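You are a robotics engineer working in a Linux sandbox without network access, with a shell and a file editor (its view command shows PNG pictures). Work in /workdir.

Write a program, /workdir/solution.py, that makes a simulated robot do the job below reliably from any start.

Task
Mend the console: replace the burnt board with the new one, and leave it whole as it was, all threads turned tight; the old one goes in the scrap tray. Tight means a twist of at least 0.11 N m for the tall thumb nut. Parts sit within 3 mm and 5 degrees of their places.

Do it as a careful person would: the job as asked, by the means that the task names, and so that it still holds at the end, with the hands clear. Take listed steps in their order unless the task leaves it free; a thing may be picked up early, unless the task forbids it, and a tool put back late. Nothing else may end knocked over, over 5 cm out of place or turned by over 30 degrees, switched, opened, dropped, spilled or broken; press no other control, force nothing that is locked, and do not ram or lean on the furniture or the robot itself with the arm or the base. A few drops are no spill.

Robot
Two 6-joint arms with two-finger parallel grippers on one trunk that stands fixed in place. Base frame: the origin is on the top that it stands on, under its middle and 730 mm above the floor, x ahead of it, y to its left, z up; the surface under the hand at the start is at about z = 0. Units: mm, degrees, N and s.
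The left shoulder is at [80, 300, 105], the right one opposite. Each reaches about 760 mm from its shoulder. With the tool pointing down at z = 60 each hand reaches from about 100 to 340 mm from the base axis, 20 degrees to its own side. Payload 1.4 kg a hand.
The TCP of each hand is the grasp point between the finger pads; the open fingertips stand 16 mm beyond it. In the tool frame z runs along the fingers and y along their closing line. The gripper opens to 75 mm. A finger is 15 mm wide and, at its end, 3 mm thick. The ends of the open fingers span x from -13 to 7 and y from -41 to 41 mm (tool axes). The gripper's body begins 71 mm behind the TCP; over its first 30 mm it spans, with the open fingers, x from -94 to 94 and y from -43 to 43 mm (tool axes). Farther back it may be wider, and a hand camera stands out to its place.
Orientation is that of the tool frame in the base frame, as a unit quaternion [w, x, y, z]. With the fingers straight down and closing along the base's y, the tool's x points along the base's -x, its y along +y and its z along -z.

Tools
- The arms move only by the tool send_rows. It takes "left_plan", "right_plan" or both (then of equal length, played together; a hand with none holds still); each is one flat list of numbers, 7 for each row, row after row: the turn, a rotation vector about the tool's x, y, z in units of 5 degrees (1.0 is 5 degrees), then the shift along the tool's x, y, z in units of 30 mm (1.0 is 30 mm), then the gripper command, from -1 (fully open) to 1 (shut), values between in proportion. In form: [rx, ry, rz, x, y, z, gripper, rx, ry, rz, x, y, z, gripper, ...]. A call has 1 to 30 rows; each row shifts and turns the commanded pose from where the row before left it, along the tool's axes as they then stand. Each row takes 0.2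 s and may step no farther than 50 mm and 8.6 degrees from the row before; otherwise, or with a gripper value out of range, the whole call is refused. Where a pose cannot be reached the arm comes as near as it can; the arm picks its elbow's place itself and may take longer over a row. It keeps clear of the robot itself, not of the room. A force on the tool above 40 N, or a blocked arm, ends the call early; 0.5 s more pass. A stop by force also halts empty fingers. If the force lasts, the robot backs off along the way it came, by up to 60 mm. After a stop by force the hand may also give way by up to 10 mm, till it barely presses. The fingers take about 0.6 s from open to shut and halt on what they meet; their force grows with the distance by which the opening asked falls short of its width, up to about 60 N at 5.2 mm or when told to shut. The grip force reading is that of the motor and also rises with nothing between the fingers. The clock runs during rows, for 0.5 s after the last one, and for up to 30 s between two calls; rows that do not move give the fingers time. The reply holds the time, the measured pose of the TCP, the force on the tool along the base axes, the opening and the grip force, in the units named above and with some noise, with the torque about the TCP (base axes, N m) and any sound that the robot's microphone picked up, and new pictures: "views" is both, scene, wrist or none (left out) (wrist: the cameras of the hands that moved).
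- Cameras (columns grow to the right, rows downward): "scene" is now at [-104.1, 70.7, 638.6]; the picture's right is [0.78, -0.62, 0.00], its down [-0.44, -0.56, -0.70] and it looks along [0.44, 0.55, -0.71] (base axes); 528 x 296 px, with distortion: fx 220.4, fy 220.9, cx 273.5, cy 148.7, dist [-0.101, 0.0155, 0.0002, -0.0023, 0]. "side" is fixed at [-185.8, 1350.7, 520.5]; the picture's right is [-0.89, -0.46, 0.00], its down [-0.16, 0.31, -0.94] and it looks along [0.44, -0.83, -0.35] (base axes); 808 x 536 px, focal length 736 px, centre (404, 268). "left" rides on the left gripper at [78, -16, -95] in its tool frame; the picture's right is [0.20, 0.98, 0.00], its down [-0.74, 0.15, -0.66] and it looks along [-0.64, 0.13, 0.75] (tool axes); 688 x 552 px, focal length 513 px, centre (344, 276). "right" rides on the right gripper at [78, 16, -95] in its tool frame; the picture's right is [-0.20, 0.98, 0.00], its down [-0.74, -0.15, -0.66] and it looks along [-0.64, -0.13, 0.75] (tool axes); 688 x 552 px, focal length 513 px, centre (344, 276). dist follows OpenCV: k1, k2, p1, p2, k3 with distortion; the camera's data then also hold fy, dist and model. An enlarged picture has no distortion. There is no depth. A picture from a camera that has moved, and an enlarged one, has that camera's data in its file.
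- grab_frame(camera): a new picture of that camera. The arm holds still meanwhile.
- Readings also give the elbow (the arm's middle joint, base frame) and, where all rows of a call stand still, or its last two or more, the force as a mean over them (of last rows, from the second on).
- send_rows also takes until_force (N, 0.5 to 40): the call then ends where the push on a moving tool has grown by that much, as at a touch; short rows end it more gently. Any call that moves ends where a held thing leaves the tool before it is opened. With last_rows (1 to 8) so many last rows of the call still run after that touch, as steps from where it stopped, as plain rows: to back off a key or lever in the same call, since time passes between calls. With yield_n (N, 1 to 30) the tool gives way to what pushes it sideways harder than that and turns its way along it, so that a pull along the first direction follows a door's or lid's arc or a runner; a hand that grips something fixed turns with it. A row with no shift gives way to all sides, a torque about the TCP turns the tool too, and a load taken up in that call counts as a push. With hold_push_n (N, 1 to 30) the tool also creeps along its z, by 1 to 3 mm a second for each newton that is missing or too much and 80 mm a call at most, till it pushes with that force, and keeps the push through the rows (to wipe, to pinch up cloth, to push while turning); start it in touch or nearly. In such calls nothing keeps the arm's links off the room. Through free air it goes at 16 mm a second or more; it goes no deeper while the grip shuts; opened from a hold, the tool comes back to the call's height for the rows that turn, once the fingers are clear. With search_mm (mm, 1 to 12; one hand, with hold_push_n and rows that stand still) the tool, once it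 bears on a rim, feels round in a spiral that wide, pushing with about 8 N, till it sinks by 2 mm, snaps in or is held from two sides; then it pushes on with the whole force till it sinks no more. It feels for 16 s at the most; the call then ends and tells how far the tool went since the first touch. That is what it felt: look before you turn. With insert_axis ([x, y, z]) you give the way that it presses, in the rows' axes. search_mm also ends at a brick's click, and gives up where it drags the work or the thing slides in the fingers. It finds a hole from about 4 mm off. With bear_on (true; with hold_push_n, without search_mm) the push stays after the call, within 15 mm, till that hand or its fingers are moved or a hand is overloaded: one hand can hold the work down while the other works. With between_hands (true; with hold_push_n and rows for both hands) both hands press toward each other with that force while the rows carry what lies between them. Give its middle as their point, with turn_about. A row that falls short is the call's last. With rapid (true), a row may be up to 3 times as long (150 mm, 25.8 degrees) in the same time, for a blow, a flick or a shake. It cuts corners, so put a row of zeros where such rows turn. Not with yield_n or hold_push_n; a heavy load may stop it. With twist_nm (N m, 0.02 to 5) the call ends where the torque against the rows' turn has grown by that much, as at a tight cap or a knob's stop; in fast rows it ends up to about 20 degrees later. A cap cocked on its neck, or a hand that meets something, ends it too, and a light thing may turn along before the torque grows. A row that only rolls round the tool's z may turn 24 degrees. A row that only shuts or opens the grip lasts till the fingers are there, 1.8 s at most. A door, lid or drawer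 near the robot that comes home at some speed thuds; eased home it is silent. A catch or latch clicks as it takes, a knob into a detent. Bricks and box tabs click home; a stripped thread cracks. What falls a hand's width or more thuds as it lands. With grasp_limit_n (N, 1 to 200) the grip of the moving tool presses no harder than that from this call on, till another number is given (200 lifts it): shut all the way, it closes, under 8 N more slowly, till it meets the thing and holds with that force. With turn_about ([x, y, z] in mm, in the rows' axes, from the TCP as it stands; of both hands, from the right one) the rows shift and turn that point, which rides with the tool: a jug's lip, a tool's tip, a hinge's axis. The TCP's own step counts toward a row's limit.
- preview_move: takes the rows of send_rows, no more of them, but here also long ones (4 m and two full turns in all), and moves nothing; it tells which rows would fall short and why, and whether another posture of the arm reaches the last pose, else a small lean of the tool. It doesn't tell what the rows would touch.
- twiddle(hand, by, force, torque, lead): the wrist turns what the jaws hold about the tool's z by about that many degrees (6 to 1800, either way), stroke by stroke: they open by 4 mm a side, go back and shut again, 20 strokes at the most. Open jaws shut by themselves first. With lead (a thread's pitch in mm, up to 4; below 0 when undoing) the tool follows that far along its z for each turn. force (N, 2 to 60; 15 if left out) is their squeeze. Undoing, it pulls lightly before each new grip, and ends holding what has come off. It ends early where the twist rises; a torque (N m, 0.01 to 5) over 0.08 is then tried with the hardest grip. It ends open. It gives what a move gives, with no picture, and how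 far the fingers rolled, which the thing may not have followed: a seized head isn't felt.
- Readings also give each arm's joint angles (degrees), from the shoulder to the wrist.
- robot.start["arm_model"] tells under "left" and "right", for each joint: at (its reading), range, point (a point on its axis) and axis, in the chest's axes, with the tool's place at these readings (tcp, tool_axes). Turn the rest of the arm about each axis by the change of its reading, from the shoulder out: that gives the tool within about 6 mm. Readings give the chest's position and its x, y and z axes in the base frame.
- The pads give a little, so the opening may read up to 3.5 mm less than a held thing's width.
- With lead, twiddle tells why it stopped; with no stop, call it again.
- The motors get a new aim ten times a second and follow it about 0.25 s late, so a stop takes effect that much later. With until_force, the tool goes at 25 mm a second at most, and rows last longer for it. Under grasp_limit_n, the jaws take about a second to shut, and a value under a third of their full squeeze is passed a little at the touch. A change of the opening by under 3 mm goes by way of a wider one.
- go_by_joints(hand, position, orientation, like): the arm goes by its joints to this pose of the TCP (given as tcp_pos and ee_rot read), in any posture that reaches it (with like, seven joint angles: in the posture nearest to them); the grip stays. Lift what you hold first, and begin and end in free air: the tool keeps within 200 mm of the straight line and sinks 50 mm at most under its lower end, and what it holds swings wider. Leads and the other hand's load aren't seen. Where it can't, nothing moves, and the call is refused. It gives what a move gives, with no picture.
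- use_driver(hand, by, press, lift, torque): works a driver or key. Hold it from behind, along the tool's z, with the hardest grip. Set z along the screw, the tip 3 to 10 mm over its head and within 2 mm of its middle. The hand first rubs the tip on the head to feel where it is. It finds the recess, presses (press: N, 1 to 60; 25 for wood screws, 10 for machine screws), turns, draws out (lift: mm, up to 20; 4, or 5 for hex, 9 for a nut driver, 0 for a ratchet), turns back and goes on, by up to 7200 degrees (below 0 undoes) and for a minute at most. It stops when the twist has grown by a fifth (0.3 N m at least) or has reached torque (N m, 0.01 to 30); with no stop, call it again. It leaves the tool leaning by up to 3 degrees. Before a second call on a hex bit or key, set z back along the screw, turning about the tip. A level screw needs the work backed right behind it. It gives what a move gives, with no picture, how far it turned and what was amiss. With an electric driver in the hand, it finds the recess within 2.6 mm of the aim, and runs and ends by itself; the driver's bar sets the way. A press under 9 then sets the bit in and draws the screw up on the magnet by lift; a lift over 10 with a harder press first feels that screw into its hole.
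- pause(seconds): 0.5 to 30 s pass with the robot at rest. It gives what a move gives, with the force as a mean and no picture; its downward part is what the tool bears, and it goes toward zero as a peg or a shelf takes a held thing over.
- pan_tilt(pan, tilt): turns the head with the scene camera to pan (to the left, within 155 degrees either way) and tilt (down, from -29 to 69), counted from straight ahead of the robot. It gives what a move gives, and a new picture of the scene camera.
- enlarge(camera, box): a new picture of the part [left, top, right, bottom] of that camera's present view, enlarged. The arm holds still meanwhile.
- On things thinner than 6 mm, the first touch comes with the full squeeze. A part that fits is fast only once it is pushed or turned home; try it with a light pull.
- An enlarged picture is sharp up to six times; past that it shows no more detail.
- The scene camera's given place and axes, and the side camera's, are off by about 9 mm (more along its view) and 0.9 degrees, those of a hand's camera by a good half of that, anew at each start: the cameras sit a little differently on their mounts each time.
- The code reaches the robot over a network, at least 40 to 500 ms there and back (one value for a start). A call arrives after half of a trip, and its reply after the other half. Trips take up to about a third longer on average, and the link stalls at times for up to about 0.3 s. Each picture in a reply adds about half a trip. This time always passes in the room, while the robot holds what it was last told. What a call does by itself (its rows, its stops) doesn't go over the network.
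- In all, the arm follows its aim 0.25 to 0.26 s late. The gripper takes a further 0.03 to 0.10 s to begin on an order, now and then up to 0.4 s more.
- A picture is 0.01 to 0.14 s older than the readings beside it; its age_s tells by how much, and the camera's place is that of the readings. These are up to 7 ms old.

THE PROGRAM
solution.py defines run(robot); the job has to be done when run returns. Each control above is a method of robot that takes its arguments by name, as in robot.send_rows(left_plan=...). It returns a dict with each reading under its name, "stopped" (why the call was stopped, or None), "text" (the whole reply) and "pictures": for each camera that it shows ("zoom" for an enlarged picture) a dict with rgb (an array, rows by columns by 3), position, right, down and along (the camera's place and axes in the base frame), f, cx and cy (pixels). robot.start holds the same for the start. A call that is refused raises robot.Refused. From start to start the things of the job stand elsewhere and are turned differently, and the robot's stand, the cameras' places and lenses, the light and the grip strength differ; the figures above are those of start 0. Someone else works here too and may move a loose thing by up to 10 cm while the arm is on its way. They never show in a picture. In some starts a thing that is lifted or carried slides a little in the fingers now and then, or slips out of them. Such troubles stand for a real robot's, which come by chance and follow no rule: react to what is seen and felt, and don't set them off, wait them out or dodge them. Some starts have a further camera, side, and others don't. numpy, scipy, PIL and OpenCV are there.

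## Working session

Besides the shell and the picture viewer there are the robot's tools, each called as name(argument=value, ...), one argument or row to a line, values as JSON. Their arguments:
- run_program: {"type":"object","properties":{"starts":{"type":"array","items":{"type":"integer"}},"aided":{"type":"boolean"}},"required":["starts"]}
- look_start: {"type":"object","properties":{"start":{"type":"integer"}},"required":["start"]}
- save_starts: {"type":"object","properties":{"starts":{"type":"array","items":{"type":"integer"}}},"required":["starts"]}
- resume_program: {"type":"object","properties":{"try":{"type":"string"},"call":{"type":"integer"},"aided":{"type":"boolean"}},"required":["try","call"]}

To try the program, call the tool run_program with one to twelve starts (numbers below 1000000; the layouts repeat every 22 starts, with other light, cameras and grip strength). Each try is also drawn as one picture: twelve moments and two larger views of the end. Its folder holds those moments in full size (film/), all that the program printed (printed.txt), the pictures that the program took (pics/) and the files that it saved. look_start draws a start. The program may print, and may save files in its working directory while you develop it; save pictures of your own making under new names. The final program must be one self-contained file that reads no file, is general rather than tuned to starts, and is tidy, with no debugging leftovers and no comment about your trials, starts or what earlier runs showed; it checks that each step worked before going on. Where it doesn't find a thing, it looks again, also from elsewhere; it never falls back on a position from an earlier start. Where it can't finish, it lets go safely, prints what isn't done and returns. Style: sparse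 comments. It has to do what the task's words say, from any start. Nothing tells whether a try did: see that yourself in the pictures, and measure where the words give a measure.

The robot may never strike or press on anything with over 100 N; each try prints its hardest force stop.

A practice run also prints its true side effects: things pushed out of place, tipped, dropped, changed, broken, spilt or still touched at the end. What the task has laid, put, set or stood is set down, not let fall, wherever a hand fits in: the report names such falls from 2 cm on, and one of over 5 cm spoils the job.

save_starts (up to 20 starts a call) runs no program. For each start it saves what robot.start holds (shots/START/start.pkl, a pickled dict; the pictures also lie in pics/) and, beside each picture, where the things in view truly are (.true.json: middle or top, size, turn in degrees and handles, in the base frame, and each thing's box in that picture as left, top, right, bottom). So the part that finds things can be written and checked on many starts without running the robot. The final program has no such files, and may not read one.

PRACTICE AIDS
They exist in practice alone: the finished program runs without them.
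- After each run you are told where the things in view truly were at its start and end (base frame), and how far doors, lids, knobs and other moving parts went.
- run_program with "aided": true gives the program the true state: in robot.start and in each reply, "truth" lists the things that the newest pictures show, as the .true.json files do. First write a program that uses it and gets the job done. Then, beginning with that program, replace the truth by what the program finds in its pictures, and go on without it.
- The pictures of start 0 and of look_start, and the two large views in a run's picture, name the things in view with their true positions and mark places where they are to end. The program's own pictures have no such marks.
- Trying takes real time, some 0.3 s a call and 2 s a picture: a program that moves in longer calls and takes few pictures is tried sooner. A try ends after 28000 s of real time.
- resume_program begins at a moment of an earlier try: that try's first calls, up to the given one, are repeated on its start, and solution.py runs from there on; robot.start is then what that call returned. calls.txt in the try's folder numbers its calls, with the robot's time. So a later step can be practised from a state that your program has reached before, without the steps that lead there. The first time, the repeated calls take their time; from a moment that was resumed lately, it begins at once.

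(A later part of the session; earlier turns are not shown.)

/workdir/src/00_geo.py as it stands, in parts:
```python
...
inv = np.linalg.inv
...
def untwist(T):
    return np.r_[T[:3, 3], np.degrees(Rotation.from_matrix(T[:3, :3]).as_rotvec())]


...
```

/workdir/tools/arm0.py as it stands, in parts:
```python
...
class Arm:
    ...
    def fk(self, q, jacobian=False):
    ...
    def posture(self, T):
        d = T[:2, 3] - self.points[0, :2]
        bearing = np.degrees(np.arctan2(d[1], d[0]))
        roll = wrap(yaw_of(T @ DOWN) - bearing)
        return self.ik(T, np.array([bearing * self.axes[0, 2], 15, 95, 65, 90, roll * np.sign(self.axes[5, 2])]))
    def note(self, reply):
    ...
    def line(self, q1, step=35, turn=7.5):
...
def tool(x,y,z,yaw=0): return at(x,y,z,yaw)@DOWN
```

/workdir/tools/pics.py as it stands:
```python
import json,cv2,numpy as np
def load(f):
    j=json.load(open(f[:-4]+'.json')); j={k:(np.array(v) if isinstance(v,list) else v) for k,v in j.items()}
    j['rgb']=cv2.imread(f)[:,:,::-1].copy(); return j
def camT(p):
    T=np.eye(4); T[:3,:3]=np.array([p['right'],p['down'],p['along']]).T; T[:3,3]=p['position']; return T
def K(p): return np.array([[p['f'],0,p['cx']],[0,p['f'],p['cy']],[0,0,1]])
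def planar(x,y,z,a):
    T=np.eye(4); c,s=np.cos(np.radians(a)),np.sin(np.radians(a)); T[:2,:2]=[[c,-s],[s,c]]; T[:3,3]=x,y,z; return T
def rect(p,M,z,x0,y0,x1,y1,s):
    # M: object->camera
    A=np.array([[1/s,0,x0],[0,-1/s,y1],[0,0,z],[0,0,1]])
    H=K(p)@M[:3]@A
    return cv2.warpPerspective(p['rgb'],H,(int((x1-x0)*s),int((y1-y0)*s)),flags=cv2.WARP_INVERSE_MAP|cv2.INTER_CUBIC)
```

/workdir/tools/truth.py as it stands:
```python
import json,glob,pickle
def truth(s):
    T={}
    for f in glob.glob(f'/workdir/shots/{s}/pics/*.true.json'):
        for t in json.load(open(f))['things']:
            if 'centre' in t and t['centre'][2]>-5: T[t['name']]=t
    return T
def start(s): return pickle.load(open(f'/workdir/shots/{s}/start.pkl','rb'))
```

run_program(
  starts=[4,26,48],
)

```text
start 4: the program ran to its end; ended at 85 s after 64 calls; force stops 0; side effects: none; picture: runs/013_start4/film.png
truly, at the start (base frame, mm): console base middle [283.0, 226.0, 21.0], turned -123.0 degrees; new board middle [242.0, -22.0, 14.0], turned 22.0 degrees; top shell middle [283.0, 226.0, 47.0], turned -123.0 degrees; game cartridge middle [303.0, 213.0, 57.0], turned -123.0 degrees; scrap tray top [222.0, 438.0, 10.0], turned -174.0 degrees; project mat middle [315.0, 320.0, 6.0], turned -90.0 degrees; orange t-shirt middle [386.0, -167.0, 32.0], its own corners (two of the hem, then the upper outer ends) [[390.0, -246.0, 1.0], [382.0, -174.0, 1.0], [484.0, -118.0, 1.0], [309.0, -222.0, 1.0]], the middle of its top edge [408.0, -83.0, 5.0], 20% lying open; console leaflet middle [598.0, 333.0, 133.0], turned -91.0 degrees; scrap tray middle [222.0, 438.0, 17.0], turned -174.0 degrees
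truly, at the end (base frame, mm): console base middle [283.0, 226.0, 21.0], turned -123.0 degrees; new board middle [242.0, -22.0, 14.0], turned 22.0 degrees; top shell middle [283.0, 226.0, 47.0], turned -123.0 degrees; game cartridge middle [303.0, 213.0, 57.0], turned -123.0 degrees; scrap tray top [222.0, 438.0, 10.0], turned -174.0 degrees; scrap tray middle [222.0, 438.0, 17.0], turned -174.0 degrees; orange t-shirt middle [386.0, -167.0, 32.0], its own corners (two of the hem, then the upper outer ends) [[390.0, -246.0, 1.0], [382.0, -174.0, 1.0], [484.0, -118.0, 1.0], [309.0, -222.0, 1.0]], the middle of its top edge [408.0, -83.0, 5.0], 20% lying open; project mat middle [315.0, 320.0, 6.0], turned -90.0 degrees; console leaflet middle [598.0, 333.0, 133.0], turned -91.0 degrees
t [-0.02  0.32  0.6  -0.84 -0.07 -0.04] lead [-0.02  0.32  0.6  -0.84 -0.07 -0.04] err [-0.2  0.   4.4] F [1.7, 1.1, 0.8] [-0.03, 0.03, -0.02]
c left [ 0.01  0.37  0.9  -0.95 -0.   -0.01] lead [ 0.01  0.37  0.9  -0.95 -0.   -0.01] err [0.8 0.5 5.8] F [0.7, 0.1, 0.1] [0.0, 0.05, 0.01]
c left [-0.01  0.51  1.01 -1.04  0.   -0.03] lead [-0.01  0.51  1.01 -1.04  0.   -0.03] err [1.2 0.5 7. ] F [1.3, -0.2, 1.2] [-0.04, 0.03, 0.0]
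d left [-0.01  0.5   1.   -1.02  0.01 -0.03] lead [-0.01  0.5   1.   -1.02  0.01 -0.03] err [1.2 0.5 6.9] F [1.5, 0.4, 0.3] [0.0, 0.03, 0.0]
d left [-0.11  0.53  0.66 -0.79 -0.05 -0.23] lead [-0.11  0.53  0.66 -0.79 -0.05 -0.23] err [ 0.7 -0.3  5.7] F [0.8, 0.5, 1.2] [0.0, 0.01, 0.03]
d left [-0.23  0.62  0.53 -0.75 -0.05 -0.35] lead [-0.23  0.62  0.53 -0.75 -0.05 -0.35] err [ 0.6 -1.1  5.6] F [0.5, 0.4, 0.8] [-0.03, 0.02, 0.02]
d left [-0.35  0.69  0.43 -0.77 -0.   -0.47] lead [-0.35  0.69  0.43 -0.77 -0.   -0.47] err [ 0.5 -2.1  5.6] F [-0.4, 0.5, -0.1] [0.0, 0.03, 0.02]
d left [-0.36  0.8   0.32 -0.76  0.02 -0.61] lead [-0.36  0.8   0.32 -0.76  0.02 -0.61] err [ 0.1 -2.5  5.7] F [0.4, 0.0, 0.1] [-0.02, 0.04, 0.05]
d left [-0.31  0.9   0.16 -0.72  0.   -0.6 ] lead [-0.31  0.9   0.16 -0.72  0.   -0.6 ] err [-0.6 -2.5  5.6] F [-0.9, -0.1, 0.5] [-0.02, 0.03, 0.03]
d left [-0.25  0.99  0.01 -0.69  0.01 -0.63] lead [-0.25  0.99  0.01 -0.69  0.01 -0.63] err [-1.3 -2.5  5.5] F [-1.8, -0.1, 0.3] [-0.01, 0.0, 0.0]
d left [-0.33  1.08 -0.1  -0.66  0.01 -0.7 ] lead [-0.33  1.08 -0.1  -0.66  0.01 -0.7 ] err [-1.4 -3.1  5.5] F [-0.8, -1.3, 0.3] [0.0, -0.02, 0.03]
d left [-0.22  0.95 -0.22 -0.57 -0.11 -0.61] lead [-0.22  0.95 -0.22 -0.57 -0.11 -0.61] err [-2.2 -2.4  4.4] F [-1.8, -1.3, -1.0] [-0.05, 0.08, 0.05]
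d left [-0.33  1.04 -0.36 -0.53 -0.11 -0.7 ] lead [-0.33  1.04 -0.36 -0.53 -0.11 -0.7 ] err [-2.3 -3.2  4.3] F [-1.2, -0.6, -0.3] [-0.05, 0.02, 0.03]
d left [-0.31  1.02 -0.5  -0.53 -0.01 -0.69] lead [-0.31  1.02 -0.5  -0.53 -0.01 -0.69] err [-2.9 -3.7  3.6] F [-1.2, -1.4, 0.6] [-0.01, 0.06, 0.04]
d left [-0.39  0.97 -0.59 -0.54 -0.01 -0.77] lead [-0.39  0.97 -0.59 -0.54 -0.01 -0.77] err [-3.1 -4.4  3. ] F [-1.9, -1.8, -0.1] [-0.01, 0.05, -0.01]
d left [-0.31  0.84 -0.72 -0.48 -0.02 -0.7 ] lead [-0.31  0.84 -0.72 -0.48 -0.02 -0.7 ] err [-3.8 -4.2  1.8] F [-2.7, -2.1, -1.5] [-0.04, 0.03, 0.04]
d left [-0.41  0.94 -0.82 -0.45 -0.03 -0.7 ] lead [-0.41  0.94 -0.82 -0.45 -0.03 -0.7 ] err [-3.8 -4.8  1.9] F [-2.8, -1.6, -0.9] [-0.01, 0.01, 0.02]

start 26: the program ran to its end; ended at 86 s after 64 calls; force stops 0; side effects: none; picture: runs/013_start26/film.png
truly, at the start (base frame, mm): console base middle [283.0, 226.0, 21.0], turned -123.0 degrees; new board middle [242.0, -22.0, 14.0], turned 22.0 degrees; top shell middle [283.0, 226.0, 47.0], turned -123.0 degrees; game cartridge middle [303.0, 213.0, 57.0], turned -123.0 degrees; scrap tray top [222.0, 438.0, 10.0], turned -174.0 degrees; project mat middle [315.0, 320.0, 6.0], turned -90.0 degrees; orange t-shirt middle [386.0, -167.0, 32.0], its own corners (two of the hem, then the upper outer ends) [[390.0, -246.0, 1.0], [382.0, -174.0, 1.0], [484.0, -118.0, 1.0], [309.0, -222.0, 1.0]], the middle of its top edge [408.0, -83.0, 5.0], 20% lying open; console leaflet middle [598.0, 333.0, 133.0], turned -91.0 degrees; scrap tray middle [222.0, 438.0, 17.0], turned -174.0 degrees
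truly, at the end (base frame, mm): console base middle [283.0, 226.0, 21.0], turned -123.0 degrees; new board middle [242.0, -22.0, 14.0], turned 22.0 degrees; top shell middle [283.0, 226.0, 47.0], turned -123.0 degrees; game cartridge middle [303.0, 213.0, 57.0], turned -123.0 degrees; scrap tray top [222.0, 438.0, 10.0], turned -174.0 degrees; scrap tray middle [222.0, 438.0, 17.0], turned -174.0 degrees; orange t-shirt middle [386.0, -167.0, 32.0], its own corners (two of the hem, then the upper outer ends) [[390.0, -246.0, 1.0], [382.0, -174.0, 1.0], [484.0, -118.0, 1.0], [309.0, -222.0, 1.0]], the middle of its top edge [408.0, -83.0, 5.0], 20% lying open; project mat middle [315.0, 320.0, 6.0], turned -90.0 degrees; console leaflet middle [598.0, 333.0, 133.0], turned -91.0 degrees

c left [-0.01  0.29  0.88 -0.88 -0.    0.1 ] lead [-0.01  0.29  0.88 -0.88 -0.    0.1 ] err [1.  0.5 5.3] F [1.5, 0.1, 2.1] [0.0, 0.02, -0.01]
c left [-0.08  0.35  0.85 -0.78 -0.05  0.05] lead [-0.08  0.35  0.85 -0.78 -0.05  0.05] err [1.5 0.4 5.5] F [0.6, 1.2, 0.4] [-0.01, 0.04, -0.03]
c left [-0.03  0.47  0.81 -0.87 -0.06  0.09] lead [-0.03  0.47  0.81 -0.87 -0.06  0.09] err [0.9 0.5 6. ] F [-0.1, 0.2, 1.2] [-0.04, 0.04, 0.01]
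d left [-0.05  0.48  0.8  -0.85 -0.06  0.08] lead [-0.05  0.48  0.8  -0.85 -0.06  0.08] err [1.  0.4 6. ] F [1.1, 0.5, 0.5] [-0.02, 0.02, 0.01]
d left [-0.13  0.56  0.67 -0.8  -0.05 -0.13] lead [-0.13  0.56  0.67 -0.8  -0.05 -0.13] err [ 0.8 -0.3  5.9] F [0.5, 0.9, 0.9] [0.01, 0.03, 0.01]
d left [-0.13  0.61  0.56 -0.74 -0.06 -0.25] lead [-0.13  0.61  0.56 -0.74 -0.06 -0.25] err [ 0.5 -0.5  5.7] F [0.0, -0.9, 0.8] [-0.04, 0.02, 0.03]
d left [-0.19  0.71  0.42 -0.62  0.   -0.33] lead [-0.19  0.71  0.42 -0.62  0.   -0.33] err [ 0.6 -1.   5.6] F [0.4, -0.3, 0.2] [-0.02, 0.02, 0.01]
d left [-0.17  0.78  0.28 -0.56  0.01 -0.44] lead [-0.17  0.78  0.28 -0.56  0.01 -0.44] err [ 0.1 -1.2  5.4] F [-0.2, 0.1, 0.6] [-0.03, 0.02, 0.0]
d left [-0.3   0.86  0.18 -0.55  0.01 -0.58] lead [-0.3   0.86  0.18 -0.55  0.01 -0.58] err [ 0.1 -2.1  5.4] F [0.0, -0.6, 0.4] [-0.02, 0.0, 0.02]
d left [-0.26  0.95  0.07 -0.53 -0.01 -0.55] lead [-0.26  0.95  0.07 -0.53 -0.01 -0.55] err [-0.4 -2.   5.5] F [-1.7, -0.7, 0.2] [0.01, 0.03, 0.05]
d left [-0.25  1.05 -0.08 -0.48 -0.02 -0.54] lead [-0.25  1.05 -0.08 -0.48 -0.02 -0.54] err [-0.9 -2.2  5.4] F [-1.3, -1.4, 0.4] [0.02, 0.03, 0.01]
d left [-0.26  1.04 -0.2  -0.43 -0.07 -0.53] lead [-0.26  1.04 -0.2  -0.43 -0.07 -0.53] err [-1.3 -2.3  4.9] F [-0.8, -1.0, -0.1] [0.01, 0.0, 0.04]
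d left [-0.24  1.13 -0.3  -0.41 -0.07 -0.61] lead [-0.24  1.13 -0.3  -0.41 -0.07 -0.61] err [-1.7 -2.4  5. ] F [-1.2, -1.7, 0.2] [0.01, -0.02, 0.03]
d left [-0.25  1.07 -0.51 -0.34 -0.08 -0.53] lead [-0.25  1.07 -0.51 -0.34 -0.08 -0.53] err [-2.4 -2.8  3.8] F [-2.2, -1.0, 0.0] [0.0, 0.02, 0.06]
d left [-0.26  1.13 -0.58 -0.34 -0.08 -0.55] lead [-0.26  1.13 -0.58 -0.34 -0.08 -0.55] err [-2.6 -3.   3.9] F [-0.6, -0.8, -0.2] [0.02, 0.03, 0.02]
d left [-0.32  1.06 -0.72 -0.29 -0.08 -0.6 ] lead [-0.32  1.06 -0.72 -0.29 -0.08 -0.6 ] err [-3.  -3.6  2.9] F [-1.4, -2.8, -0.5] [0.02, 0.02, 0.01]
d left [-0.24  0.82 -0.72 -0.37 -0.04 -0.52] lead [-0.24  0.82 -0.72 -0.37 -0.04 -0.52] err [-3.6 -3.5  1.7] F [-1.8, -1.2, -0.9] [0.0, 0.01, 0.02]

start 48: the program ran to its end; ended at 85 s after 64 calls; force stops 0; side effects: none; picture: runs/013_start48/film.png
truly, at the start (base frame, mm): console base middle [283.0, 226.0, 21.0], turned -123.0 degrees; new board middle [242.0, -22.0, 14.0], turned 22.0 degrees; top shell middle [283.0, 226.0, 47.0], turned -123.0 degrees; game cartridge middle [303.0, 213.0, 57.0], turned -123.0 degrees; scrap tray top [222.0, 438.0, 10.0], turned -174.0 degrees; project mat middle [315.0, 320.0, 6.0], turned -90.0 degrees; orange t-shirt middle [386.0, -167.0, 32.0], its own corners (two of the hem, then the upper outer ends) [[390.0, -246.0, 1.0], [382.0, -174.0, 1.0], [484.0, -118.0, 1.0], [309.0, -222.0, 1.0]], the middle of its top edge [408.0, -83.0, 5.0], 20% lying open; console leaflet middle [598.0, 333.0, 133.0], turned -91.0 degrees; scrap tray middle [222.0, 438.0, 17.0], turned -174.0 degrees
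truly, at the end (base frame, mm): console base middle [283.0, 226.0, 21.0], turned -123.0 degrees; new board middle [242.0, -22.0, 14.0], turned 22.0 degrees; top shell middle [283.0, 226.0, 47.0], turned -123.0 degrees; game cartridge middle [303.0, 213.0, 57.0], turned -123.0 degrees; scrap tray top [222.0, 438.0, 10.0], turned -174.0 degrees; scrap tray middle [222.0, 438.0, 17.0], turned -174.0 degrees; orange t-shirt middle [386.0, -167.0, 32.0], its own corners (two of the hem, then the upper outer ends) [[390.0, -246.0, 1.0], [382.0, -174.0, 1.0], [484.0, -118.0, 1.0], [309.0, -222.0, 1.0]], the middle of its top edge [408.0, -83.0, 5.0], 20% lying open; project mat middle [315.0, 320.0, 6.0], turned -90.0 degrees; console leaflet middle [598.0, 333.0, 133.0], turned -91.0 degrees
left [ 0.11  0.26  0.72 -0.78 -0.04 -0.02] lead [ 0.11  0.26  0.72 -0.78 -0.04 -0.02] err [0.2 0.9 4.5] F [0.5, 0.1, 0.8] [0.01, 0.01, -0.01]
c left [ 0.06  0.31  1.   -0.95  0.01 -0.04] lead [ 0.06  0.31  1.   -0.95  0.01 -0.04] err [1.1 0.9 5.9] F [0.1, 0.8, 1.3] [-0.03, 0.04, 0.03]
c left [ 0.05  0.43  0.97 -0.99 -0.04 -0.05] lead [ 0.05  0.43  0.97 -0.99 -0.04 -0.05] err [0.9 0.9 6.5] F [0.6, 0.6, 2.5] [-0.02, 0.01, -0.02]
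d left [-0.01  0.46  0.85 -0.84 -0.09 -0.1 ] lead [-0.01  0.46  0.85 -0.84 -0.09 -0.1 ] err [1.  0.7 6.1] F [0.0, 0.8, 0.5] [0.0, 0.06, 0.0]
d left [-0.08  0.54  0.72 -0.79 -0.09 -0.2 ] lead [-0.08  0.54  0.72 -0.79 -0.09 -0.2 ] err [0.8 0.1 6. ] F [-0.1, 0.3, 0.8] [-0.02, 0.02, -0.03]
d left [-0.19  0.63  0.6  -0.76 -0.09 -0.4 ] lead [-0.19  0.63  0.6  -0.76 -0.09 -0.4 ] err [ 0.7 -0.7  6. ] F [-0.4, 0.1, 1.0] [-0.05, 0.03, 0.01]
d left [-0.26  0.66  0.52 -0.67 -0.09 -0.46] lead [-0.26  0.66  0.52 -0.67 -0.09 -0.46] err [ 0.9 -1.1  5.8] F [0.8, -0.3, 0.8] [0.0, 0.03, 0.0]
d left [-0.37  0.71  0.42 -0.68 -0.04 -0.57] lead [-0.37  0.71  0.42 -0.68 -0.04 -0.57] err [ 0.8 -2.   5.7] F [0.7, -1.2, 0.2] [-0.01, 0.05, 0.0]
d left [-0.36  0.84  0.26 -0.65 -0.06 -0.72] lead [-0.36  0.84  0.26 -0.65 -0.06 -0.72] err [ 0.1 -2.3  5.7] F [-1.4, -1.1, 0.8] [-0.03, 0.03, 0.0]
d left [-0.5   0.88  0.08 -0.57 -0.07 -0.77] lead [-0.5   0.88  0.08 -0.57 -0.07 -0.77] err [ 0.  -3.2  5.2] F [-1.0, -1.4, 1.3] [-0.01, 0.02, 0.06]
d left [-0.35  1.   -0.02 -0.63 -0.02 -0.73] lead [-0.35  1.   -0.02 -0.63 -0.02 -0.73] err [-1.  -2.9  5.4] F [-1.1, -0.8, 0.4] [-0.01, -0.02, 0.01]
d left [-0.25  0.95 -0.14 -0.57 -0.07 -0.72] lead [-0.25  0.95 -0.14 -0.57 -0.07 -0.72] err [-1.7 -2.5  4.7] F [-2.1, -1.8, 0.0] [-0.03, 0.01, 0.03]
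d left [-0.29  1.   -0.25 -0.56 -0.02 -0.66] lead [-0.29  1.   -0.25 -0.56 -0.02 -0.66] err [-1.9 -3.   4.5] F [-0.7, -1.1, -0.4] [-0.03, 0.03, 0.02]
d left [-0.35  1.07 -0.32 -0.53 -0.02 -0.73] lead [-0.35  1.07 -0.32 -0.53 -0.02 -0.73] err [-1.9 -3.4  4.6] F [-1.3, -1.5, -0.1] [-0.02, 0.05, 0.04]
d left [-0.39  0.89 -0.42 -0.52 -0.08 -0.76] lead [-0.39  0.89 -0.42 -0.52 -0.08 -0.76] err [-2.4 -3.8  3.3] F [-1.7, -0.7, 0.1] [-0.04, 0.06, 0.01]
d left [-0.3   0.88 -0.56 -0.46 -0.03 -0.68] lead [-0.3   0.88 -0.56 -0.46 -0.03 -0.68] err [-3.  -3.7  2.6] F [-1.4, -1.3, 0.1] [-0.01, -0.01, 0.04]
d left [-0.35  0.76 -0.69 -0.46 -0.08 -0.71] lead [-0.35  0.76 -0.69 -0.46 -0.08 -0.71] err [-3.6 -4.2  1.5] F [-2.1, -2.4, 0.3] [0.0, 0.02, 0.04]
```

```bash
cd /workdir; cut -c1-190 runs/013_start4/printed.txt; cut -c1-140 runs/013_start48/printed.txt
```

```text
a fast left [-0.14  0.36  0.93 -0.97  0.17 -0.52] lead [-0.14  0.36  0.93 -0.97  0.17 -0.52] err [ 1.3 -1.   5.8] F [1.3, 1.0, 0.2] [-0.03, 0.03, 0.03]
a fast left [-0.09  0.39  0.67 -0.94  0.29 -0.38] lead [-0.09  0.39  0.67 -0.94  0.29 -0.38] err [ 0.3 -1.5  4.8] F [0.7, -0.3, 0.2] [-0.01, 0.02, 0.01]
a fast left [-0.12  0.37  0.56 -0.88  0.23 -0.4 ] lead [-0.12  0.37  0.56 -0.88  0.23 -0.4 ] err [ 0.  -1.6  4.3] F [1.0, -0.1, 0.2] [-0.02, 0.05, 0.05]
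a fast left [-0.09  0.39  0.91 -1.08  0.22 -0.38] lead [-0.09  0.39  0.91 -1.08  0.22 -0.38] err [ 0.8 -1.   5.9] F [1.7, -0.3, 1.0] [-0.03, 0.02, 0.01]
a fast left [-0.07  0.37  0.97 -1.11  0.23 -0.37] lead [-0.07  0.37  0.97 -1.11  0.23 -0.37] err [ 0.9 -0.9  6. ] F [1.6, 0.0, 0.5] [-0.06, 0.05, 0.03]
a slow left [-0.01  0.42  0.78 -0.82  0.24 -0.27] lead [-0.01  0.42  0.78 -0.82  0.24 -0.27] err [ 1.  -0.4  5.4] F [0.9, 0.2, 1.3] [-0.04, 0.03, 0.05]
a slow left [ 0.04  0.39  0.82 -0.87  0.29 -0.23] lead [ 0.04  0.39  0.82 -0.87  0.29 -0.23] err [ 0.9 -0.3  5.4] F [0.9, 0.8, 1.0] [0.01, 0.07, 0.03]
a slow left [-0.02  0.41  0.61 -0.71  0.18 -0.28] lead [-0.02  0.41  0.61 -0.71  0.18 -0.28] err [ 0.6 -0.5  4.7] F [1.2, 0.4, 0.6] [0.02, 0.01, 0.01]
a slow left [-0.05  0.39  0.73 -0.8   0.18 -0.31] lead [-0.05  0.39  0.73 -0.8   0.18 -0.31] err [ 0.9 -0.6  5.1] F [1.7, 1.4, 1.3] [-0.04, 0.0, 0.06]
zero left [-0.05  0.36  0.75 -0.78  0.18 -0.3 ] lead [-0.05  0.36  0.75 -0.78  0.18 -0.3 ] err [ 1.  -0.5  5. ] F [1.0, 0.0, 0.9] [-0.01, 0.04, 0.04]
zero left [-0.05  0.35  0.73 -0.77  0.18 -0.3 ] lead [-0.05  0.35  0.73 -0.77  0.18 -0.3 ] err [ 1.  -0.5  4.9] F [1.5, -0.4, 1.1] [-0.01, 0.02, 0.02]
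zero left [-0.04  0.37  0.72 -0.77  0.18 -0.29] lead [-0.04  0.37  0.72 -0.77  0.18 -0.29] err [ 0.9 -0.5  4.9] F [0.5, -0.3, 0.9] [-0.01, 0.02, -0.02]
zero left [-0.04  0.36  0.71 -0.76  0.18 -0.29] lead [-0.04  0.36  0.71 -0.76  0.18 -0.29] err [ 0.9 -0.5  4.8] F [0.4, -0.4, 1.1] [-0.01, 0.02, -0.01]
b0.9 left [ 0.24  0.42  0.41 -0.68  0.18  0.23] lead [ 0.24  0.42  0.41 -0.68  0.18  0.23] err [-0.8  0.6  3.9] F [-0.2, 0.7, 1.5] [0.0, 0.01, -0.01]
b0.9 left [ 0.2   0.3   0.65 -0.88  0.09  0.2 ] lead [ 0.2   0.3   0.65 -0.88  0.09  0.2 ] err [-0.5  0.8  4.4] F [0.7, -0.7, 0.4] [0.0, -0.01, -0.03]
b0.9 left [ 0.02  0.21  0.26 -0.58 -0.25 -0.2 ] lead [ 0.02  0.21  0.26 -0.58 -0.25 -0.2 ] err [-1.3  0.2  2.5] F [0.3, 0.5, -0.3] [-0.01, -0.01, -0.04]
b1.15 left [ 0.18  0.14  0.07 -0.53  0.13  0.3 ] lead [ 0.18  0.14  0.07 -0.53  0.13  0.3 ] err [-1.8 -0.1  1.1] F [1.1, 0.7, 0.8] [0.0, 0.03, 0.01]
b1.15 left [ 0.1   0.3   0.25 -0.7  -0.02  0.22] lead [ 0.1   0.3   0.25 -0.7  -0.02  0.22] err [-1.5  0.   2.8] F [1.0, -0.1, 0.5] [0.01, -0.01, -0.04]
b1.15 left [-0.03  0.2  -0.2  -0.52 -0.01 -0.04] lead [-0.03  0.2  -0.2  -0.52 -0.01 -0.04] err [-2.7 -1.5  0.4] F [0.1, -0.2, -0.2] [0.0, 0.03, 0.01]
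c left [-0.02 -0.57  0.8  -1.03 -0.01 -0.12] lead [-0.02 -0.57  0.8  -1.03 -0.01 -0.12] err [-0.6 -0.4  0.6] F [2.4, 0.6, 0.6] [-0.02, 0.02, 0.0]
c left [ 0.03 -0.5   0.87 -0.84 -0.   -0.08] lead [ 0.03 -0.5   0.87 -0.84 -0.   -0.08] err [0.3 0.3 1.1] F [1.1, 0.5, 1.4] [0.0, 0.03, 0.0]
c left [-0.03 -0.41  0.96 -1.01 -0.01 -0.04] lead [-0.03 -0.41  0.96 -1.01 -0.01 -0.04] err [0.3 0.  2. ] F [1.9, 1.9, 0.9] [0.01, 0.05, -0.01]
c left [-0.02 -0.34  0.84 -0.96 -0.02 -0.04] lead [-0.02 -0.34  0.84 -0.96 -0.02 -0.04] err [ 0.  -0.1  1.9] F [2.2, 0.8, 0.3] [-0.03, 0.01, 0.0]
c left [-0.03 -0.29  0.85 -1.01 -0.01 -0.04] lead [-0.03 -0.29  0.85 -1.01 -0.01 -0.04] err [-0.1 -0.2  2.2] F [1.6, 0.8, 0.0] [0.02, -0.01, -0.02]
c left [-0.   -0.12  0.62 -0.8   0.   -0.11] lead [-0.   -0.12  0.62 -0.8   0.   -0.11] err [-0.3 -0.2  2.1] F [2.0, 0.6, 1.1] [-0.02, 0.02, 0.01]
c left [-0.02 -0.12  0.67 -0.85 -0.01 -0.03] lead [-0.02 -0.12  0.67 -0.85 -0.01 -0.03] err [-0.2 -0.2  2.3] F [2.3, 0.2, 1.1] [0.01, 0.03, 0.0]
c left [-0.02  0.01  0.9  -0.99  0.06 -0.04] lead [-0.02  0.01  0.9  -0.99  0.06 -0.04] err [ 0.5 -0.1  3.9] F [2.1, 0.1, 1.1] [-0.02, 0.0, -0.01]
c left [-0.06  0.09  0.81 -0.92  0.01 -0.07] lead [-0.06  0.09  0.81 -0.92  0.01 -0.07] err [ 0.5 -0.2  4. ] F [1.3, 0.1, 1.3] [-0.03, 0.03, 0.01]
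c left [-0.1   0.15  0.95 -0.98 -0.05 -0.09] lead [-0.1   0.15  0.95 -0.98 -0.05 -0.09] err [1.  0.  4.9] F [1.4, 1.2, 0.8] [0.03, 0.01, 0.01]
c left [-0.02  0.32  0.6  -0.84 -0.07 -0.04] lead [-0.02  0.32  0.6  -0.84 -0.07 -0.04] err [-0.2  0.   4.4] F [1.7, 1.1, 0.8] [-0.03, 0.03, -0.02]
c left [ 0.01  0.37  0.9  -0.95 -0.   -0.01] lead [ 0.01  0.37  0.9  -0.95 -0.   -0.01] err [0.8 0.5 5.8] F [0.7, 0.1, 0.1] [0.0, 0.05, 0.01]
c left [-0.01  0.51  1.01 -1.04  0.   -0.03] lead [-0.01  0.51  1.01 -1.04  0.   -0.03] err [1.2 0.5 7. ] F [1.3, -0.2, 1.2] [-0.04, 0.03, 0.0]
d left [-0.01  0.5   1.   -1.02  0.01 -0.03] lead [-0.01  0.5   1.   -1.02  0.01 -0.03] err [1.2 0.5 6.9] F [1.5, 0.4, 0.3] [0.0, 0.03, 0.0]
d left [-0.11  0.53  0.66 -0.79 -0.05 -0.23] lead [-0.11  0.53  0.66 -0.79 -0.05 -0.23] err [ 0.7 -0.3  5.7] F [0.8, 0.5, 1.2] [0.0, 0.01, 0.03]
d left [-0.23  0.62  0.53 -0.75 -0.05 -0.35] lead [-0.23  0.62  0.53 -0.75 -0.05 -0.35] err [ 0.6 -1.1  5.6] F [0.5, 0.4, 0.8] [-0.03, 0.02, 0.02]
d left [-0.35  0.69  0.43 -0.77 -0.   -0.47] lead [-0.35  0.69  0.43 -0.77 -0.   -0.47] err [ 0.5 -2.1  5.6] F [-0.4, 0.5, -0.1] [0.0, 0.03, 0.02]
d left [-0.36  0.8   0.32 -0.76  0.02 -0.61] lead [-0.36  0.8   0.32 -0.76  0.02 -0.61] err [ 0.1 -2.5  5.7] F [0.4, 0.0, 0.1] [-0.02, 0.04, 0.05]
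d left [-0.31  0.9   0.16 -0.72  0.   -0.6 ] lead [-0.31  0.9   0.16 -0.72  0.   -0.6 ] err [-0.6 -2.5  5.6] F [-0.9, -0.1, 0.5] [-0.02, 0.03, 0.03]
d left [-0.25  0.99  0.01 -0.69  0.01 -0.63] lead [-0.25  0.99  0.01 -0.69  0.01 -0.63] err [-1.3 -2.5  5.5] F [-1.8, -0.1, 0.3] [-0.01, 0.0, 0.0]
d left [-0.33  1.08 -0.1  -0.66  0.01 -0.7 ] lead [-0.33  1.08 -0.1  -0.66  0.01 -0.7 ] err [-1.4 -3.1  5.5] F [-0.8, -1.3, 0.3] [0.0, -0.02, 0.03]
d left [-0.22  0.95 -0.22 -0.57 -0.11 -0.61] lead [-0.22  0.95 -0.22 -0.57 -0.11 -0.61] err [-2.2 -2.4  4.4] F [-1.8, -1.3, -1.0] [-0.05, 0.08, 0.05]
d left [-0.33  1.04 -0.36 -0.53 -0.11 -0.7 ] lead [-0.33  1.04 -0.36 -0.53 -0.11 -0.7 ] err [-2.3 -3.2  4.3] F [-1.2, -0.6, -0.3] [-0.05, 0.02, 0.03]
d left [-0.31  1.02 -0.5  -0.53 -0.01 -0.69] lead [-0.31  1.02 -0.5  -0.53 -0.01 -0.69] err [-2.9 -3.7  3.6] F [-1.2, -1.4, 0.6] [-0.01, 0.06, 0.04]
d left [-0.39  0.97 -0.59 -0.54 -0.01 -0.77] lead [-0.39  0.97 -0.59 -0.54 -0.01 -0.77] err [-3.1 -4.4  3. ] F [-1.9, -1.8, -0.1] [-0.01, 0.05, -0.01]
d left [-0.31  0.84 -0.72 -0.48 -0.02 -0.7 ] lead [-0.31  0.84 -0.72 -0.48 -0.02 -0.7 ] err [-3.8 -4.2  1.8] F [-2.7, -2.1, -1.5] [-0.04, 0.03, 0.04]
d left [-0.41  0.94 -0.82 -0.45 -0.03 -0.7 ] lead [-0.41  0.94 -0.82 -0.45 -0.03 -0.7 ] err [-3.8 -4.8  1.9] F [-2.8, -1.6, -0.9] [-0.01, 0.01, 0.02]
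a fast left [-0.21  0.19  0.85 -1.02  0.2  -0.54] lead [-0.21  0.19  0.85 -1.02  0.2  -0.54] err [ 0.9 -1.7  4.6] F [1.0, -0.7, 0.9] [0.0, 0
a fast left [-0.09  0.2   0.59 -0.85  0.24 -0.34] lead [-0.09  0.2   0.59 -0.85  0.24 -0.34] err [ 0.1 -1.4  3.5] F [1.7, 0.0, 0.6] [-0.03, 
a fast left [-0.05  0.28  0.73 -1.05  0.18 -0.32] lead [-0.05  0.28  0.73 -1.05  0.18 -0.32] err [-0.1 -1.1  4.6] F [0.7, 0.1, 1.6] [0.04, 0
a fast left [-0.06  0.22  0.86 -1.06  0.19 -0.4 ] lead [-0.06  0.22  0.86 -1.06  0.19 -0.4 ] err [ 0.4 -0.9  4.8] F [0.2, -0.1, 1.3] [-0.02,
a fast left [-0.08  0.26  0.65 -0.93  0.19 -0.34] lead [-0.08  0.26  0.65 -0.93  0.19 -0.34] err [ 0.  -1.2  4.1] F [1.1, 0.3, 0.2] [-0.02, 
a slow left [-0.02  0.24  0.72 -0.72  0.24 -0.29] lead [-0.02  0.24  0.72 -0.72  0.24 -0.29] err [ 1.  -0.5  4.2] F [0.5, 0.5, 1.3] [0.01, 0
a slow left [-0.03  0.27  0.69 -0.7   0.24 -0.3 ] lead [-0.03  0.27  0.69 -0.7   0.24 -0.3 ] err [ 1.  -0.6  4.2] F [1.2, 0.1, 1.3] [0.01, 0
a slow left [-0.04  0.24  0.77 -0.71  0.2  -0.37] lead [-0.04  0.24  0.77 -0.71  0.2  -0.37] err [ 1.3 -0.4  4.4] F [1.1, 0.9, 1.3] [-0.02, 
a slow left [-0.02  0.28  0.73 -0.68  0.18 -0.26] lead [-0.02  0.28  0.73 -0.68  0.18 -0.26] err [ 1.2 -0.2  4.5] F [1.3, 0.5, 0.6] [-0.01, 
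zero left [-0.01  0.25  0.75 -0.66  0.18 -0.26] lead [-0.01  0.25  0.75 -0.66  0.18 -0.26] err [ 1.3 -0.1  4.4] F [0.7, 0.8, 1.6] [0.0, 0.01
zero left [-0.02  0.26  0.71 -0.65  0.19 -0.26] lead [-0.02  0.26  0.71 -0.65  0.19 -0.26] err [ 1.2 -0.2  4.3] F [1.5, 0.6, 1.0] [-0.02, 0.
zero left [-0.02  0.26  0.71 -0.65  0.19 -0.26] lead [-0.02  0.26  0.71 -0.65  0.19 -0.26] err [ 1.2 -0.2  4.3] F [1.2, -0.2, 0.6] [-0.06, 0
zero left [-0.01  0.26  0.69 -0.64  0.19 -0.26] lead [-0.01  0.26  0.69 -0.64  0.19 -0.26] err [ 1.1 -0.2  4.2] F [1.5, 1.0, 1.4] [-0.01, 0.
b0.9 left [ 0.25  0.34  0.23 -0.59  0.32  0.15] lead [ 0.25  0.34  0.23 -0.59  0.32  0.15] err [-1.2  0.   2.7] F [-0.1, -0.3, 0.2] [-0.03, 
b0.9 left [ 0.16  0.33  0.23 -0.55  0.18  0.05] lead [ 0.16  0.33  0.23 -0.55  0.18  0.05] err [-1.  -0.1  2.7] F [-1.1, -0.1, -0.4] [-0.04,
b0.9 left [-0.14  0.08  0.65 -0.87 -0.14 -0.14] lead [-0.14  0.08  0.65 -0.87 -0.14 -0.14] err [ 0.  -0.5  3.4] F [0.7, -0.4, 1.0] [-0.02, 0
b1.15 left [ 0.16  0.3  -0.12 -0.36  0.18  0.15] lead [ 0.16  0.3  -0.12 -0.36  0.18  0.15] err [-1.9 -0.5  1.1] F [0.2, -0.5, 1.2] [-0.05, 
b1.15 left [ 0.14  0.33  0.3  -0.65  0.16  0.14] lead [ 0.14  0.33  0.3  -0.65  0.16  0.14] err [-1.  -0.1  3. ] F [0.4, -0.2, 0.6] [0.0, 0.
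b1.15 left [ 0.04  0.28  0.04 -0.54  0.01 -0.07] lead [ 0.04  0.28  0.04 -0.54  0.01 -0.07] err [-1.8 -0.7  1.8] F [-0.6, -0.2, 0.0] [-0.04,
c left [ 0.07 -0.58  0.72 -0.79 -0.   -0.04] lead [ 0.07 -0.58  0.72 -0.79 -0.   -0.04] err [-0.3  0.3  0.1] F [1.9, 1.4, 0.4] [-0.03, 0.02,
c left [ 0.1  -0.55  0.77 -0.75  0.05 -0.01] lead [ 0.1  -0.55  0.77 -0.75  0.05 -0.01] err [0.1 0.5 0.4] F [1.0, 1.2, 1.0] [-0.03, 0.02, 0.
c left [ 0.05 -0.47  1.01 -0.9  -0.06 -0.05] lead [ 0.05 -0.47  1.01 -0.9  -0.06 -0.05] err [0.6 0.8 1.9] F [1.7, 0.6, 0.8] [0.02, 0.03, 0.0
c left [ 0.02 -0.42  1.04 -0.95 -0.06 -0.08] lead [ 0.02 -0.42  1.04 -0.95 -0.06 -0.08] err [0.7 0.6 2.3] F [1.4, 0.8, 1.1] [0.01, 0.05, 0.0
c left [ 0.03 -0.25  0.94 -0.89  0.02 -0.08] lead [ 0.03 -0.25  0.94 -0.89  0.02 -0.08] err [0.6 0.4 2.7] F [1.8, 0.4, 1.2] [0.01, 0.02, -0.
c left [ 0.06 -0.15  0.83 -0.87  0.01 -0.05] lead [ 0.06 -0.15  0.83 -0.87  0.01 -0.05] err [0.2 0.4 2.8] F [1.1, 0.5, 1.1] [-0.04, 0.05, 0.
c left [ 0.02 -0.11  0.71 -1.   -0.06 -0.08] lead [ 0.02 -0.11  0.71 -1.   -0.06 -0.08] err [-0.8 -0.1  2.6] F [1.8, 0.5, 1.8] [-0.02, 0.03,
c left [-0.02 -0.07  0.71 -1.   -0.05 -0.1 ] lead [-0.02 -0.07  0.71 -1.   -0.05 -0.1 ] err [-0.6 -0.3  2.8] F [0.9, 1.0, 0.7] [-0.02, 0.02,
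c left [ 0.08  0.04  0.78 -0.81  0.   -0.03] lead [ 0.08  0.04  0.78 -0.81  0.   -0.03] err [0.3 0.6 3.6] F [0.7, 0.0, 1.2] [-0.03, 0.03, 0.
c left [ 0.01  0.11  0.76 -0.79 -0.06 -0.  ] lead [ 0.01  0.11  0.76 -0.79 -0.06 -0.  ] err [0.5 0.5 3.9] F [1.7, 1.0, 1.0] [-0.01, 0.01, 0.
c left [ 0.11  0.26  0.72 -0.78 -0.04 -0.02] lead [ 0.11  0.26  0.72 -0.78 -0.04 -0.02] err [0.2 0.9 4.5] F [0.5, 0.1, 0.8] [0.01, 0.01, -0.
c left [ 0.06  0.31  1.   -0.95  0.01 -0.04] lead [ 0.06  0.31  1.   -0.95  0.01 -0.04] err [1.1 0.9 5.9] F [0.1, 0.8, 1.3] [-0.03, 0.04, 0.
c left [ 0.05  0.43  0.97 -0.99 -0.04 -0.05] lead [ 0.05  0.43  0.97 -0.99 -0.04 -0.05] err [0.9 0.9 6.5] F [0.6, 0.6, 2.5] [-0.02, 0.01, -0
d left [-0.01  0.46  0.85 -0.84 -0.09 -0.1 ] lead [-0.01  0.46  0.85 -0.84 -0.09 -0.1 ] err [1.  0.7 6.1] F [0.0, 0.8, 0.5] [0.0, 0.06, 0.0]
d left [-0.08  0.54  0.72 -0.79 -0.09 -0.2 ] lead [-0.08  0.54  0.72 -0.79 -0.09 -0.2 ] err [0.8 0.1 6. ] F [-0.1, 0.3, 0.8] [-0.02, 0.02, -
d left [-0.19  0.63  0.6  -0.76 -0.09 -0.4 ] lead [-0.19  0.63  0.6  -0.76 -0.09 -0.4 ] err [ 0.7 -0.7  6. ] F [-0.4, 0.1, 1.0] [-0.05, 0.03
d left [-0.26  0.66  0.52 -0.67 -0.09 -0.46] lead [-0.26  0.66  0.52 -0.67 -0.09 -0.46] err [ 0.9 -1.1  5.8] F [0.8, -0.3, 0.8] [0.0, 0.03, 
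d left [-0.37  0.71  0.42 -0.68 -0.04 -0.57] lead [-0.37  0.71  0.42 -0.68 -0.04 -0.57] err [ 0.8 -2.   5.7] F [0.7, -1.2, 0.2] [-0.01, 0.05
d left [-0.36  0.84  0.26 -0.65 -0.06 -0.72] lead [-0.36  0.84  0.26 -0.65 -0.06 -0.72] err [ 0.1 -2.3  5.7] F [-1.4, -1.1, 0.8] [-0.03, 0.0
d left [-0.5   0.88  0.08 -0.57 -0.07 -0.77] lead [-0.5   0.88  0.08 -0.57 -0.07 -0.77] err [ 0.  -3.2  5.2] F [-1.0, -1.4, 1.3] [-0.01, 0.0
d left [-0.35  1.   -0.02 -0.63 -0.02 -0.73] lead [-0.35  1.   -0.02 -0.63 -0.02 -0.73] err [-1.  -2.9  5.4] F [-1.1, -0.8, 0.4] [-0.01, -0.
d left [-0.25  0.95 -0.14 -0.57 -0.07 -0.72] lead [-0.25  0.95 -0.14 -0.57 -0.07 -0.72] err [-1.7 -2.5  4.7] F [-2.1, -1.8, 0.0] [-0.03, 0.0
d left [-0.29  1.   -0.25 -0.56 -0.02 -0.66] lead [-0.29  1.   -0.25 -0.56 -0.02 -0.66] err [-1.9 -3.   4.5] F [-0.7, -1.1, -0.4] [-0.03, 0.
d left [-0.35  1.07 -0.32 -0.53 -0.02 -0.73] lead [-0.35  1.07 -0.32 -0.53 -0.02 -0.73] err [-1.9 -3.4  4.6] F [-1.3, -1.5, -0.1] [-0.02, 0.
d left [-0.39  0.89 -0.42 -0.52 -0.08 -0.76] lead [-0.39  0.89 -0.42 -0.52 -0.08 -0.76] err [-2.4 -3.8  3.3] F [-1.7, -0.7, 0.1] [-0.04, 0.0
d left [-0.3   0.88 -0.56 -0.46 -0.03 -0.68] lead [-0.3   0.88 -0.56 -0.46 -0.03 -0.68] err [-3.  -3.7  2.6] F [-1.4, -1.3, 0.1] [-0.01, -0.
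d left [-0.35  0.76 -0.69 -0.46 -0.08 -0.71] lead [-0.35  0.76 -0.69 -0.46 -0.08 -0.71] err [-3.6 -4.2  1.5] F [-2.1, -2.4, 0.3] [0.0, 0.02,
```

```bash
cd /workdir; export OMP_NUM_THREADS=1; cat > /tmp/k.py <<'E'
exec(open('/workdir/tools/dev.py').read()); exec(open('/workdir/tools/arm0.py').read())
from truth import start
np.set_printoptions(precision=2,suppress=True,linewidth=200)
class R: start=start(4)
a=Arm(R,'left')
def reg(rows,tag):
    X=[];Y=[]
    for aim,q,F,M in rows:
        J=a.fk(q,True)[1]; tau=-(np.degrees(J[:3]).T@F/1000+J[3:].T@M); X.append(np.radians(aim-q)); Y.append(tau)
    X,Y=np.array(X),np.array(Y); o=[]
    for j in range(6):
        p=np.polyfit(X[:,j],Y[:,j],1); o.append((p[0],np.degrees(-p[1]/p[0]),np.std(Y[:,j]-np.polyval(p,X[:,j])),np.degrees(np.ptp(X[:,j]))))
    print(tag,len(X)); print(np.array(o).T)
for s in (4,26,48): reg([(r[2],r[3],np.array(r[4]['left_ft_force']),np.array(r[4]['left_moment'])) for r in pickle.load(open(f'runs/013_start{s}/rec.pkl','rb'))],s)
L=[l for l in pickle.load(open('runs/011_start4/log.pkl','rb')) if l.get('hand')=='left']
reg([(l['aim'],l['q'],np.array(l['left_ft_force']),np.array(l['left_moment'])) for l in L],'011')
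print(a.limits,a.axes,a.points)
E
python3 /tmp/k.py
```

```text
4 46
[[-19.8  -18.72  56.12 -85.94   2.63  11.34]
 [ -0.32   0.83   0.22  -0.73  -0.28  -0.3 ]
 [  0.16   0.21   0.26   0.23   0.09   0.04]
 [  0.65   1.64   1.83   0.66   0.53   1.07]]
26 46
[[  2.92 -14.04  41.08 -40.57   5.73   7.94]
 [  1.33   0.99   0.07  -0.58  -0.08  -0.31]
 [  0.17   0.18   0.29   0.25   0.09   0.06]
 [  0.52   1.73   2.03   1.13   0.48   0.78]]
48 46
[[ 13.03 -15.18  52.95 -61.09  -1.76  10.06]
 [  0.17   1.15   0.24  -0.71   0.05  -0.25]
 [  0.14   0.18   0.22   0.24   0.09   0.05]
 [  0.75   1.65   1.73   0.69   0.46   0.93]]
011 57
[[ 3.38  3.14 41.11 -3.63  3.95  0.23]
 [ 0.34  0.51  0.11 -1.68 -0.08 -3.1 ]
 [ 0.18  0.6   0.45  0.5   0.11  0.07]
 [ 1.63  3.96  4.    5.06  2.54  3.23]]
[[-147.  -87.    3.  -87.    3. -117.]
 [ 172.  117.  174.   87.  177.  117.]] [[ 0.    0.   -1.  ]
 [ 0.01  1.    0.  ]
 [ 0.01  1.    0.  ]
 [ 0.01  1.    0.  ]
 [ 1.   -0.01 -0.  ]
 [ 0.    0.01  1.  ]] [[ 60.  300.   64.2]
 [ 80.  299.8 105.1]
 [190.5 298.9 344.9]
 [442.4 296.7 357.2]
 [481.8 296.4 283.2]
 [442.2 296.3 247.9]]
```

```bash
cd /workdir; export OMP_NUM_THREADS=1; cat src/00_geo.py tools/arm0.py > solution.py; cat >> solution.py <<'E'
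def run(robot):
    a=Arm(robot,'left'); rec=[]
    def play(path,tag=None):
        path=list(path)
        while path:
            rows=[]
            for q in path[:30]:
                step = untwist(inv(a.fk(a.aim)) @ a.fk(q)); rows += [*step[3:] / 5, *step[:3] / 30, 1]; a.aim=q
            path=path[30:]
            a.note(robot.send_rows(left_plan=[float(v) for v in rows],views='none'))
        if tag: rec.append((tag,a.aim.copy(),a.q.copy(),{k:v for k,v in a.reply.items() if k.startswith('left')},a.reply['stopped']))
    for x,y,yaw in [(330,480,-40),(400,130,-20),(360,420,110)]:
        P=lambda z:a.posture(tool(x,y,z,yaw))
        play(a.line(P(80))); play(a.line(P(30),12))
        for z in (22,18,14,10,5,0,-6,-12): play([P(z+2),P(z),P(z),P(z)],f'z{z}')
        for j in range(6):
            for s in (1,-1): q=P(-6)+s*np.eye(6)[j]*[1.2,1,1.5,3,3,4][j]; play([q,q,q],f'j{j}{s}')
        play(a.line(P(90),15))
    pickle.dump(rec,open('rec.pkl','wb'))
E
```

```text
(no output)
```

run_program(
  starts=[4],
)

```text
start 4: the program ran to its end; ended at 94 s after 69 calls; force stops 0; side effects: none; picture: runs/014_start4/film.png
truly, at the start (base frame, mm): console base middle [283.0, 226.0, 21.0], turned -123.0 degrees; new board middle [242.0, -22.0, 14.0], turned 22.0 degrees; top shell middle [283.0, 226.0, 47.0], turned -123.0 degrees; game cartridge middle [303.0, 213.0, 57.0], turned -123.0 degrees; scrap tray top [222.0, 438.0, 10.0], turned -174.0 degrees; project mat middle [315.0, 320.0, 6.0], turned -90.0 degrees; orange t-shirt middle [386.0, -167.0, 32.0], its own corners (two of the hem, then the upper outer ends) [[390.0, -246.0, 1.0], [382.0, -174.0, 1.0], [484.0, -118.0, 1.0], [309.0, -222.0, 1.0]], the middle of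 its top edge [408.0, -83.0, 5.0], 20% lying open; console leaflet middle [598.0, 333.0, 133.0], turned -91.0 degrees; scrap tray middle [222.0, 438.0, 17.0], turned -174.0 degrees
truly, at the end (base frame, mm): console base middle [283.0, 226.0, 21.0], turned -123.0 degrees; new board middle [242.0, -22.0, 14.0], turned 22.0 degrees; top shell middle [283.0, 226.0, 47.0], turned -123.0 degrees; game cartridge middle [303.0, 213.0, 57.0], turned -123.0 degrees; scrap tray top [222.0, 438.0, 10.0], turned -174.0 degrees; project mat middle [315.0, 320.0, 6.0], turned -90.0 degrees; scrap tray middle [222.0, 438.0, 17.0], turned -174.0 degrees; orange t-shirt middle [386.0, -167.0, 32.0], its own corners (two of the hem, then the upper outer ends) [[390.0, -246.0, 1.0], [382.0, -174.0, 1.0], [484.0, -118.0, 1.0], [309.0, -222.0, 1.0]], the middle of its top edge [408.0, -83.0, 5.0], 20% lying open; console leaflet middle [598.0, 333.0, 133.0], turned -91.0 degrees
```

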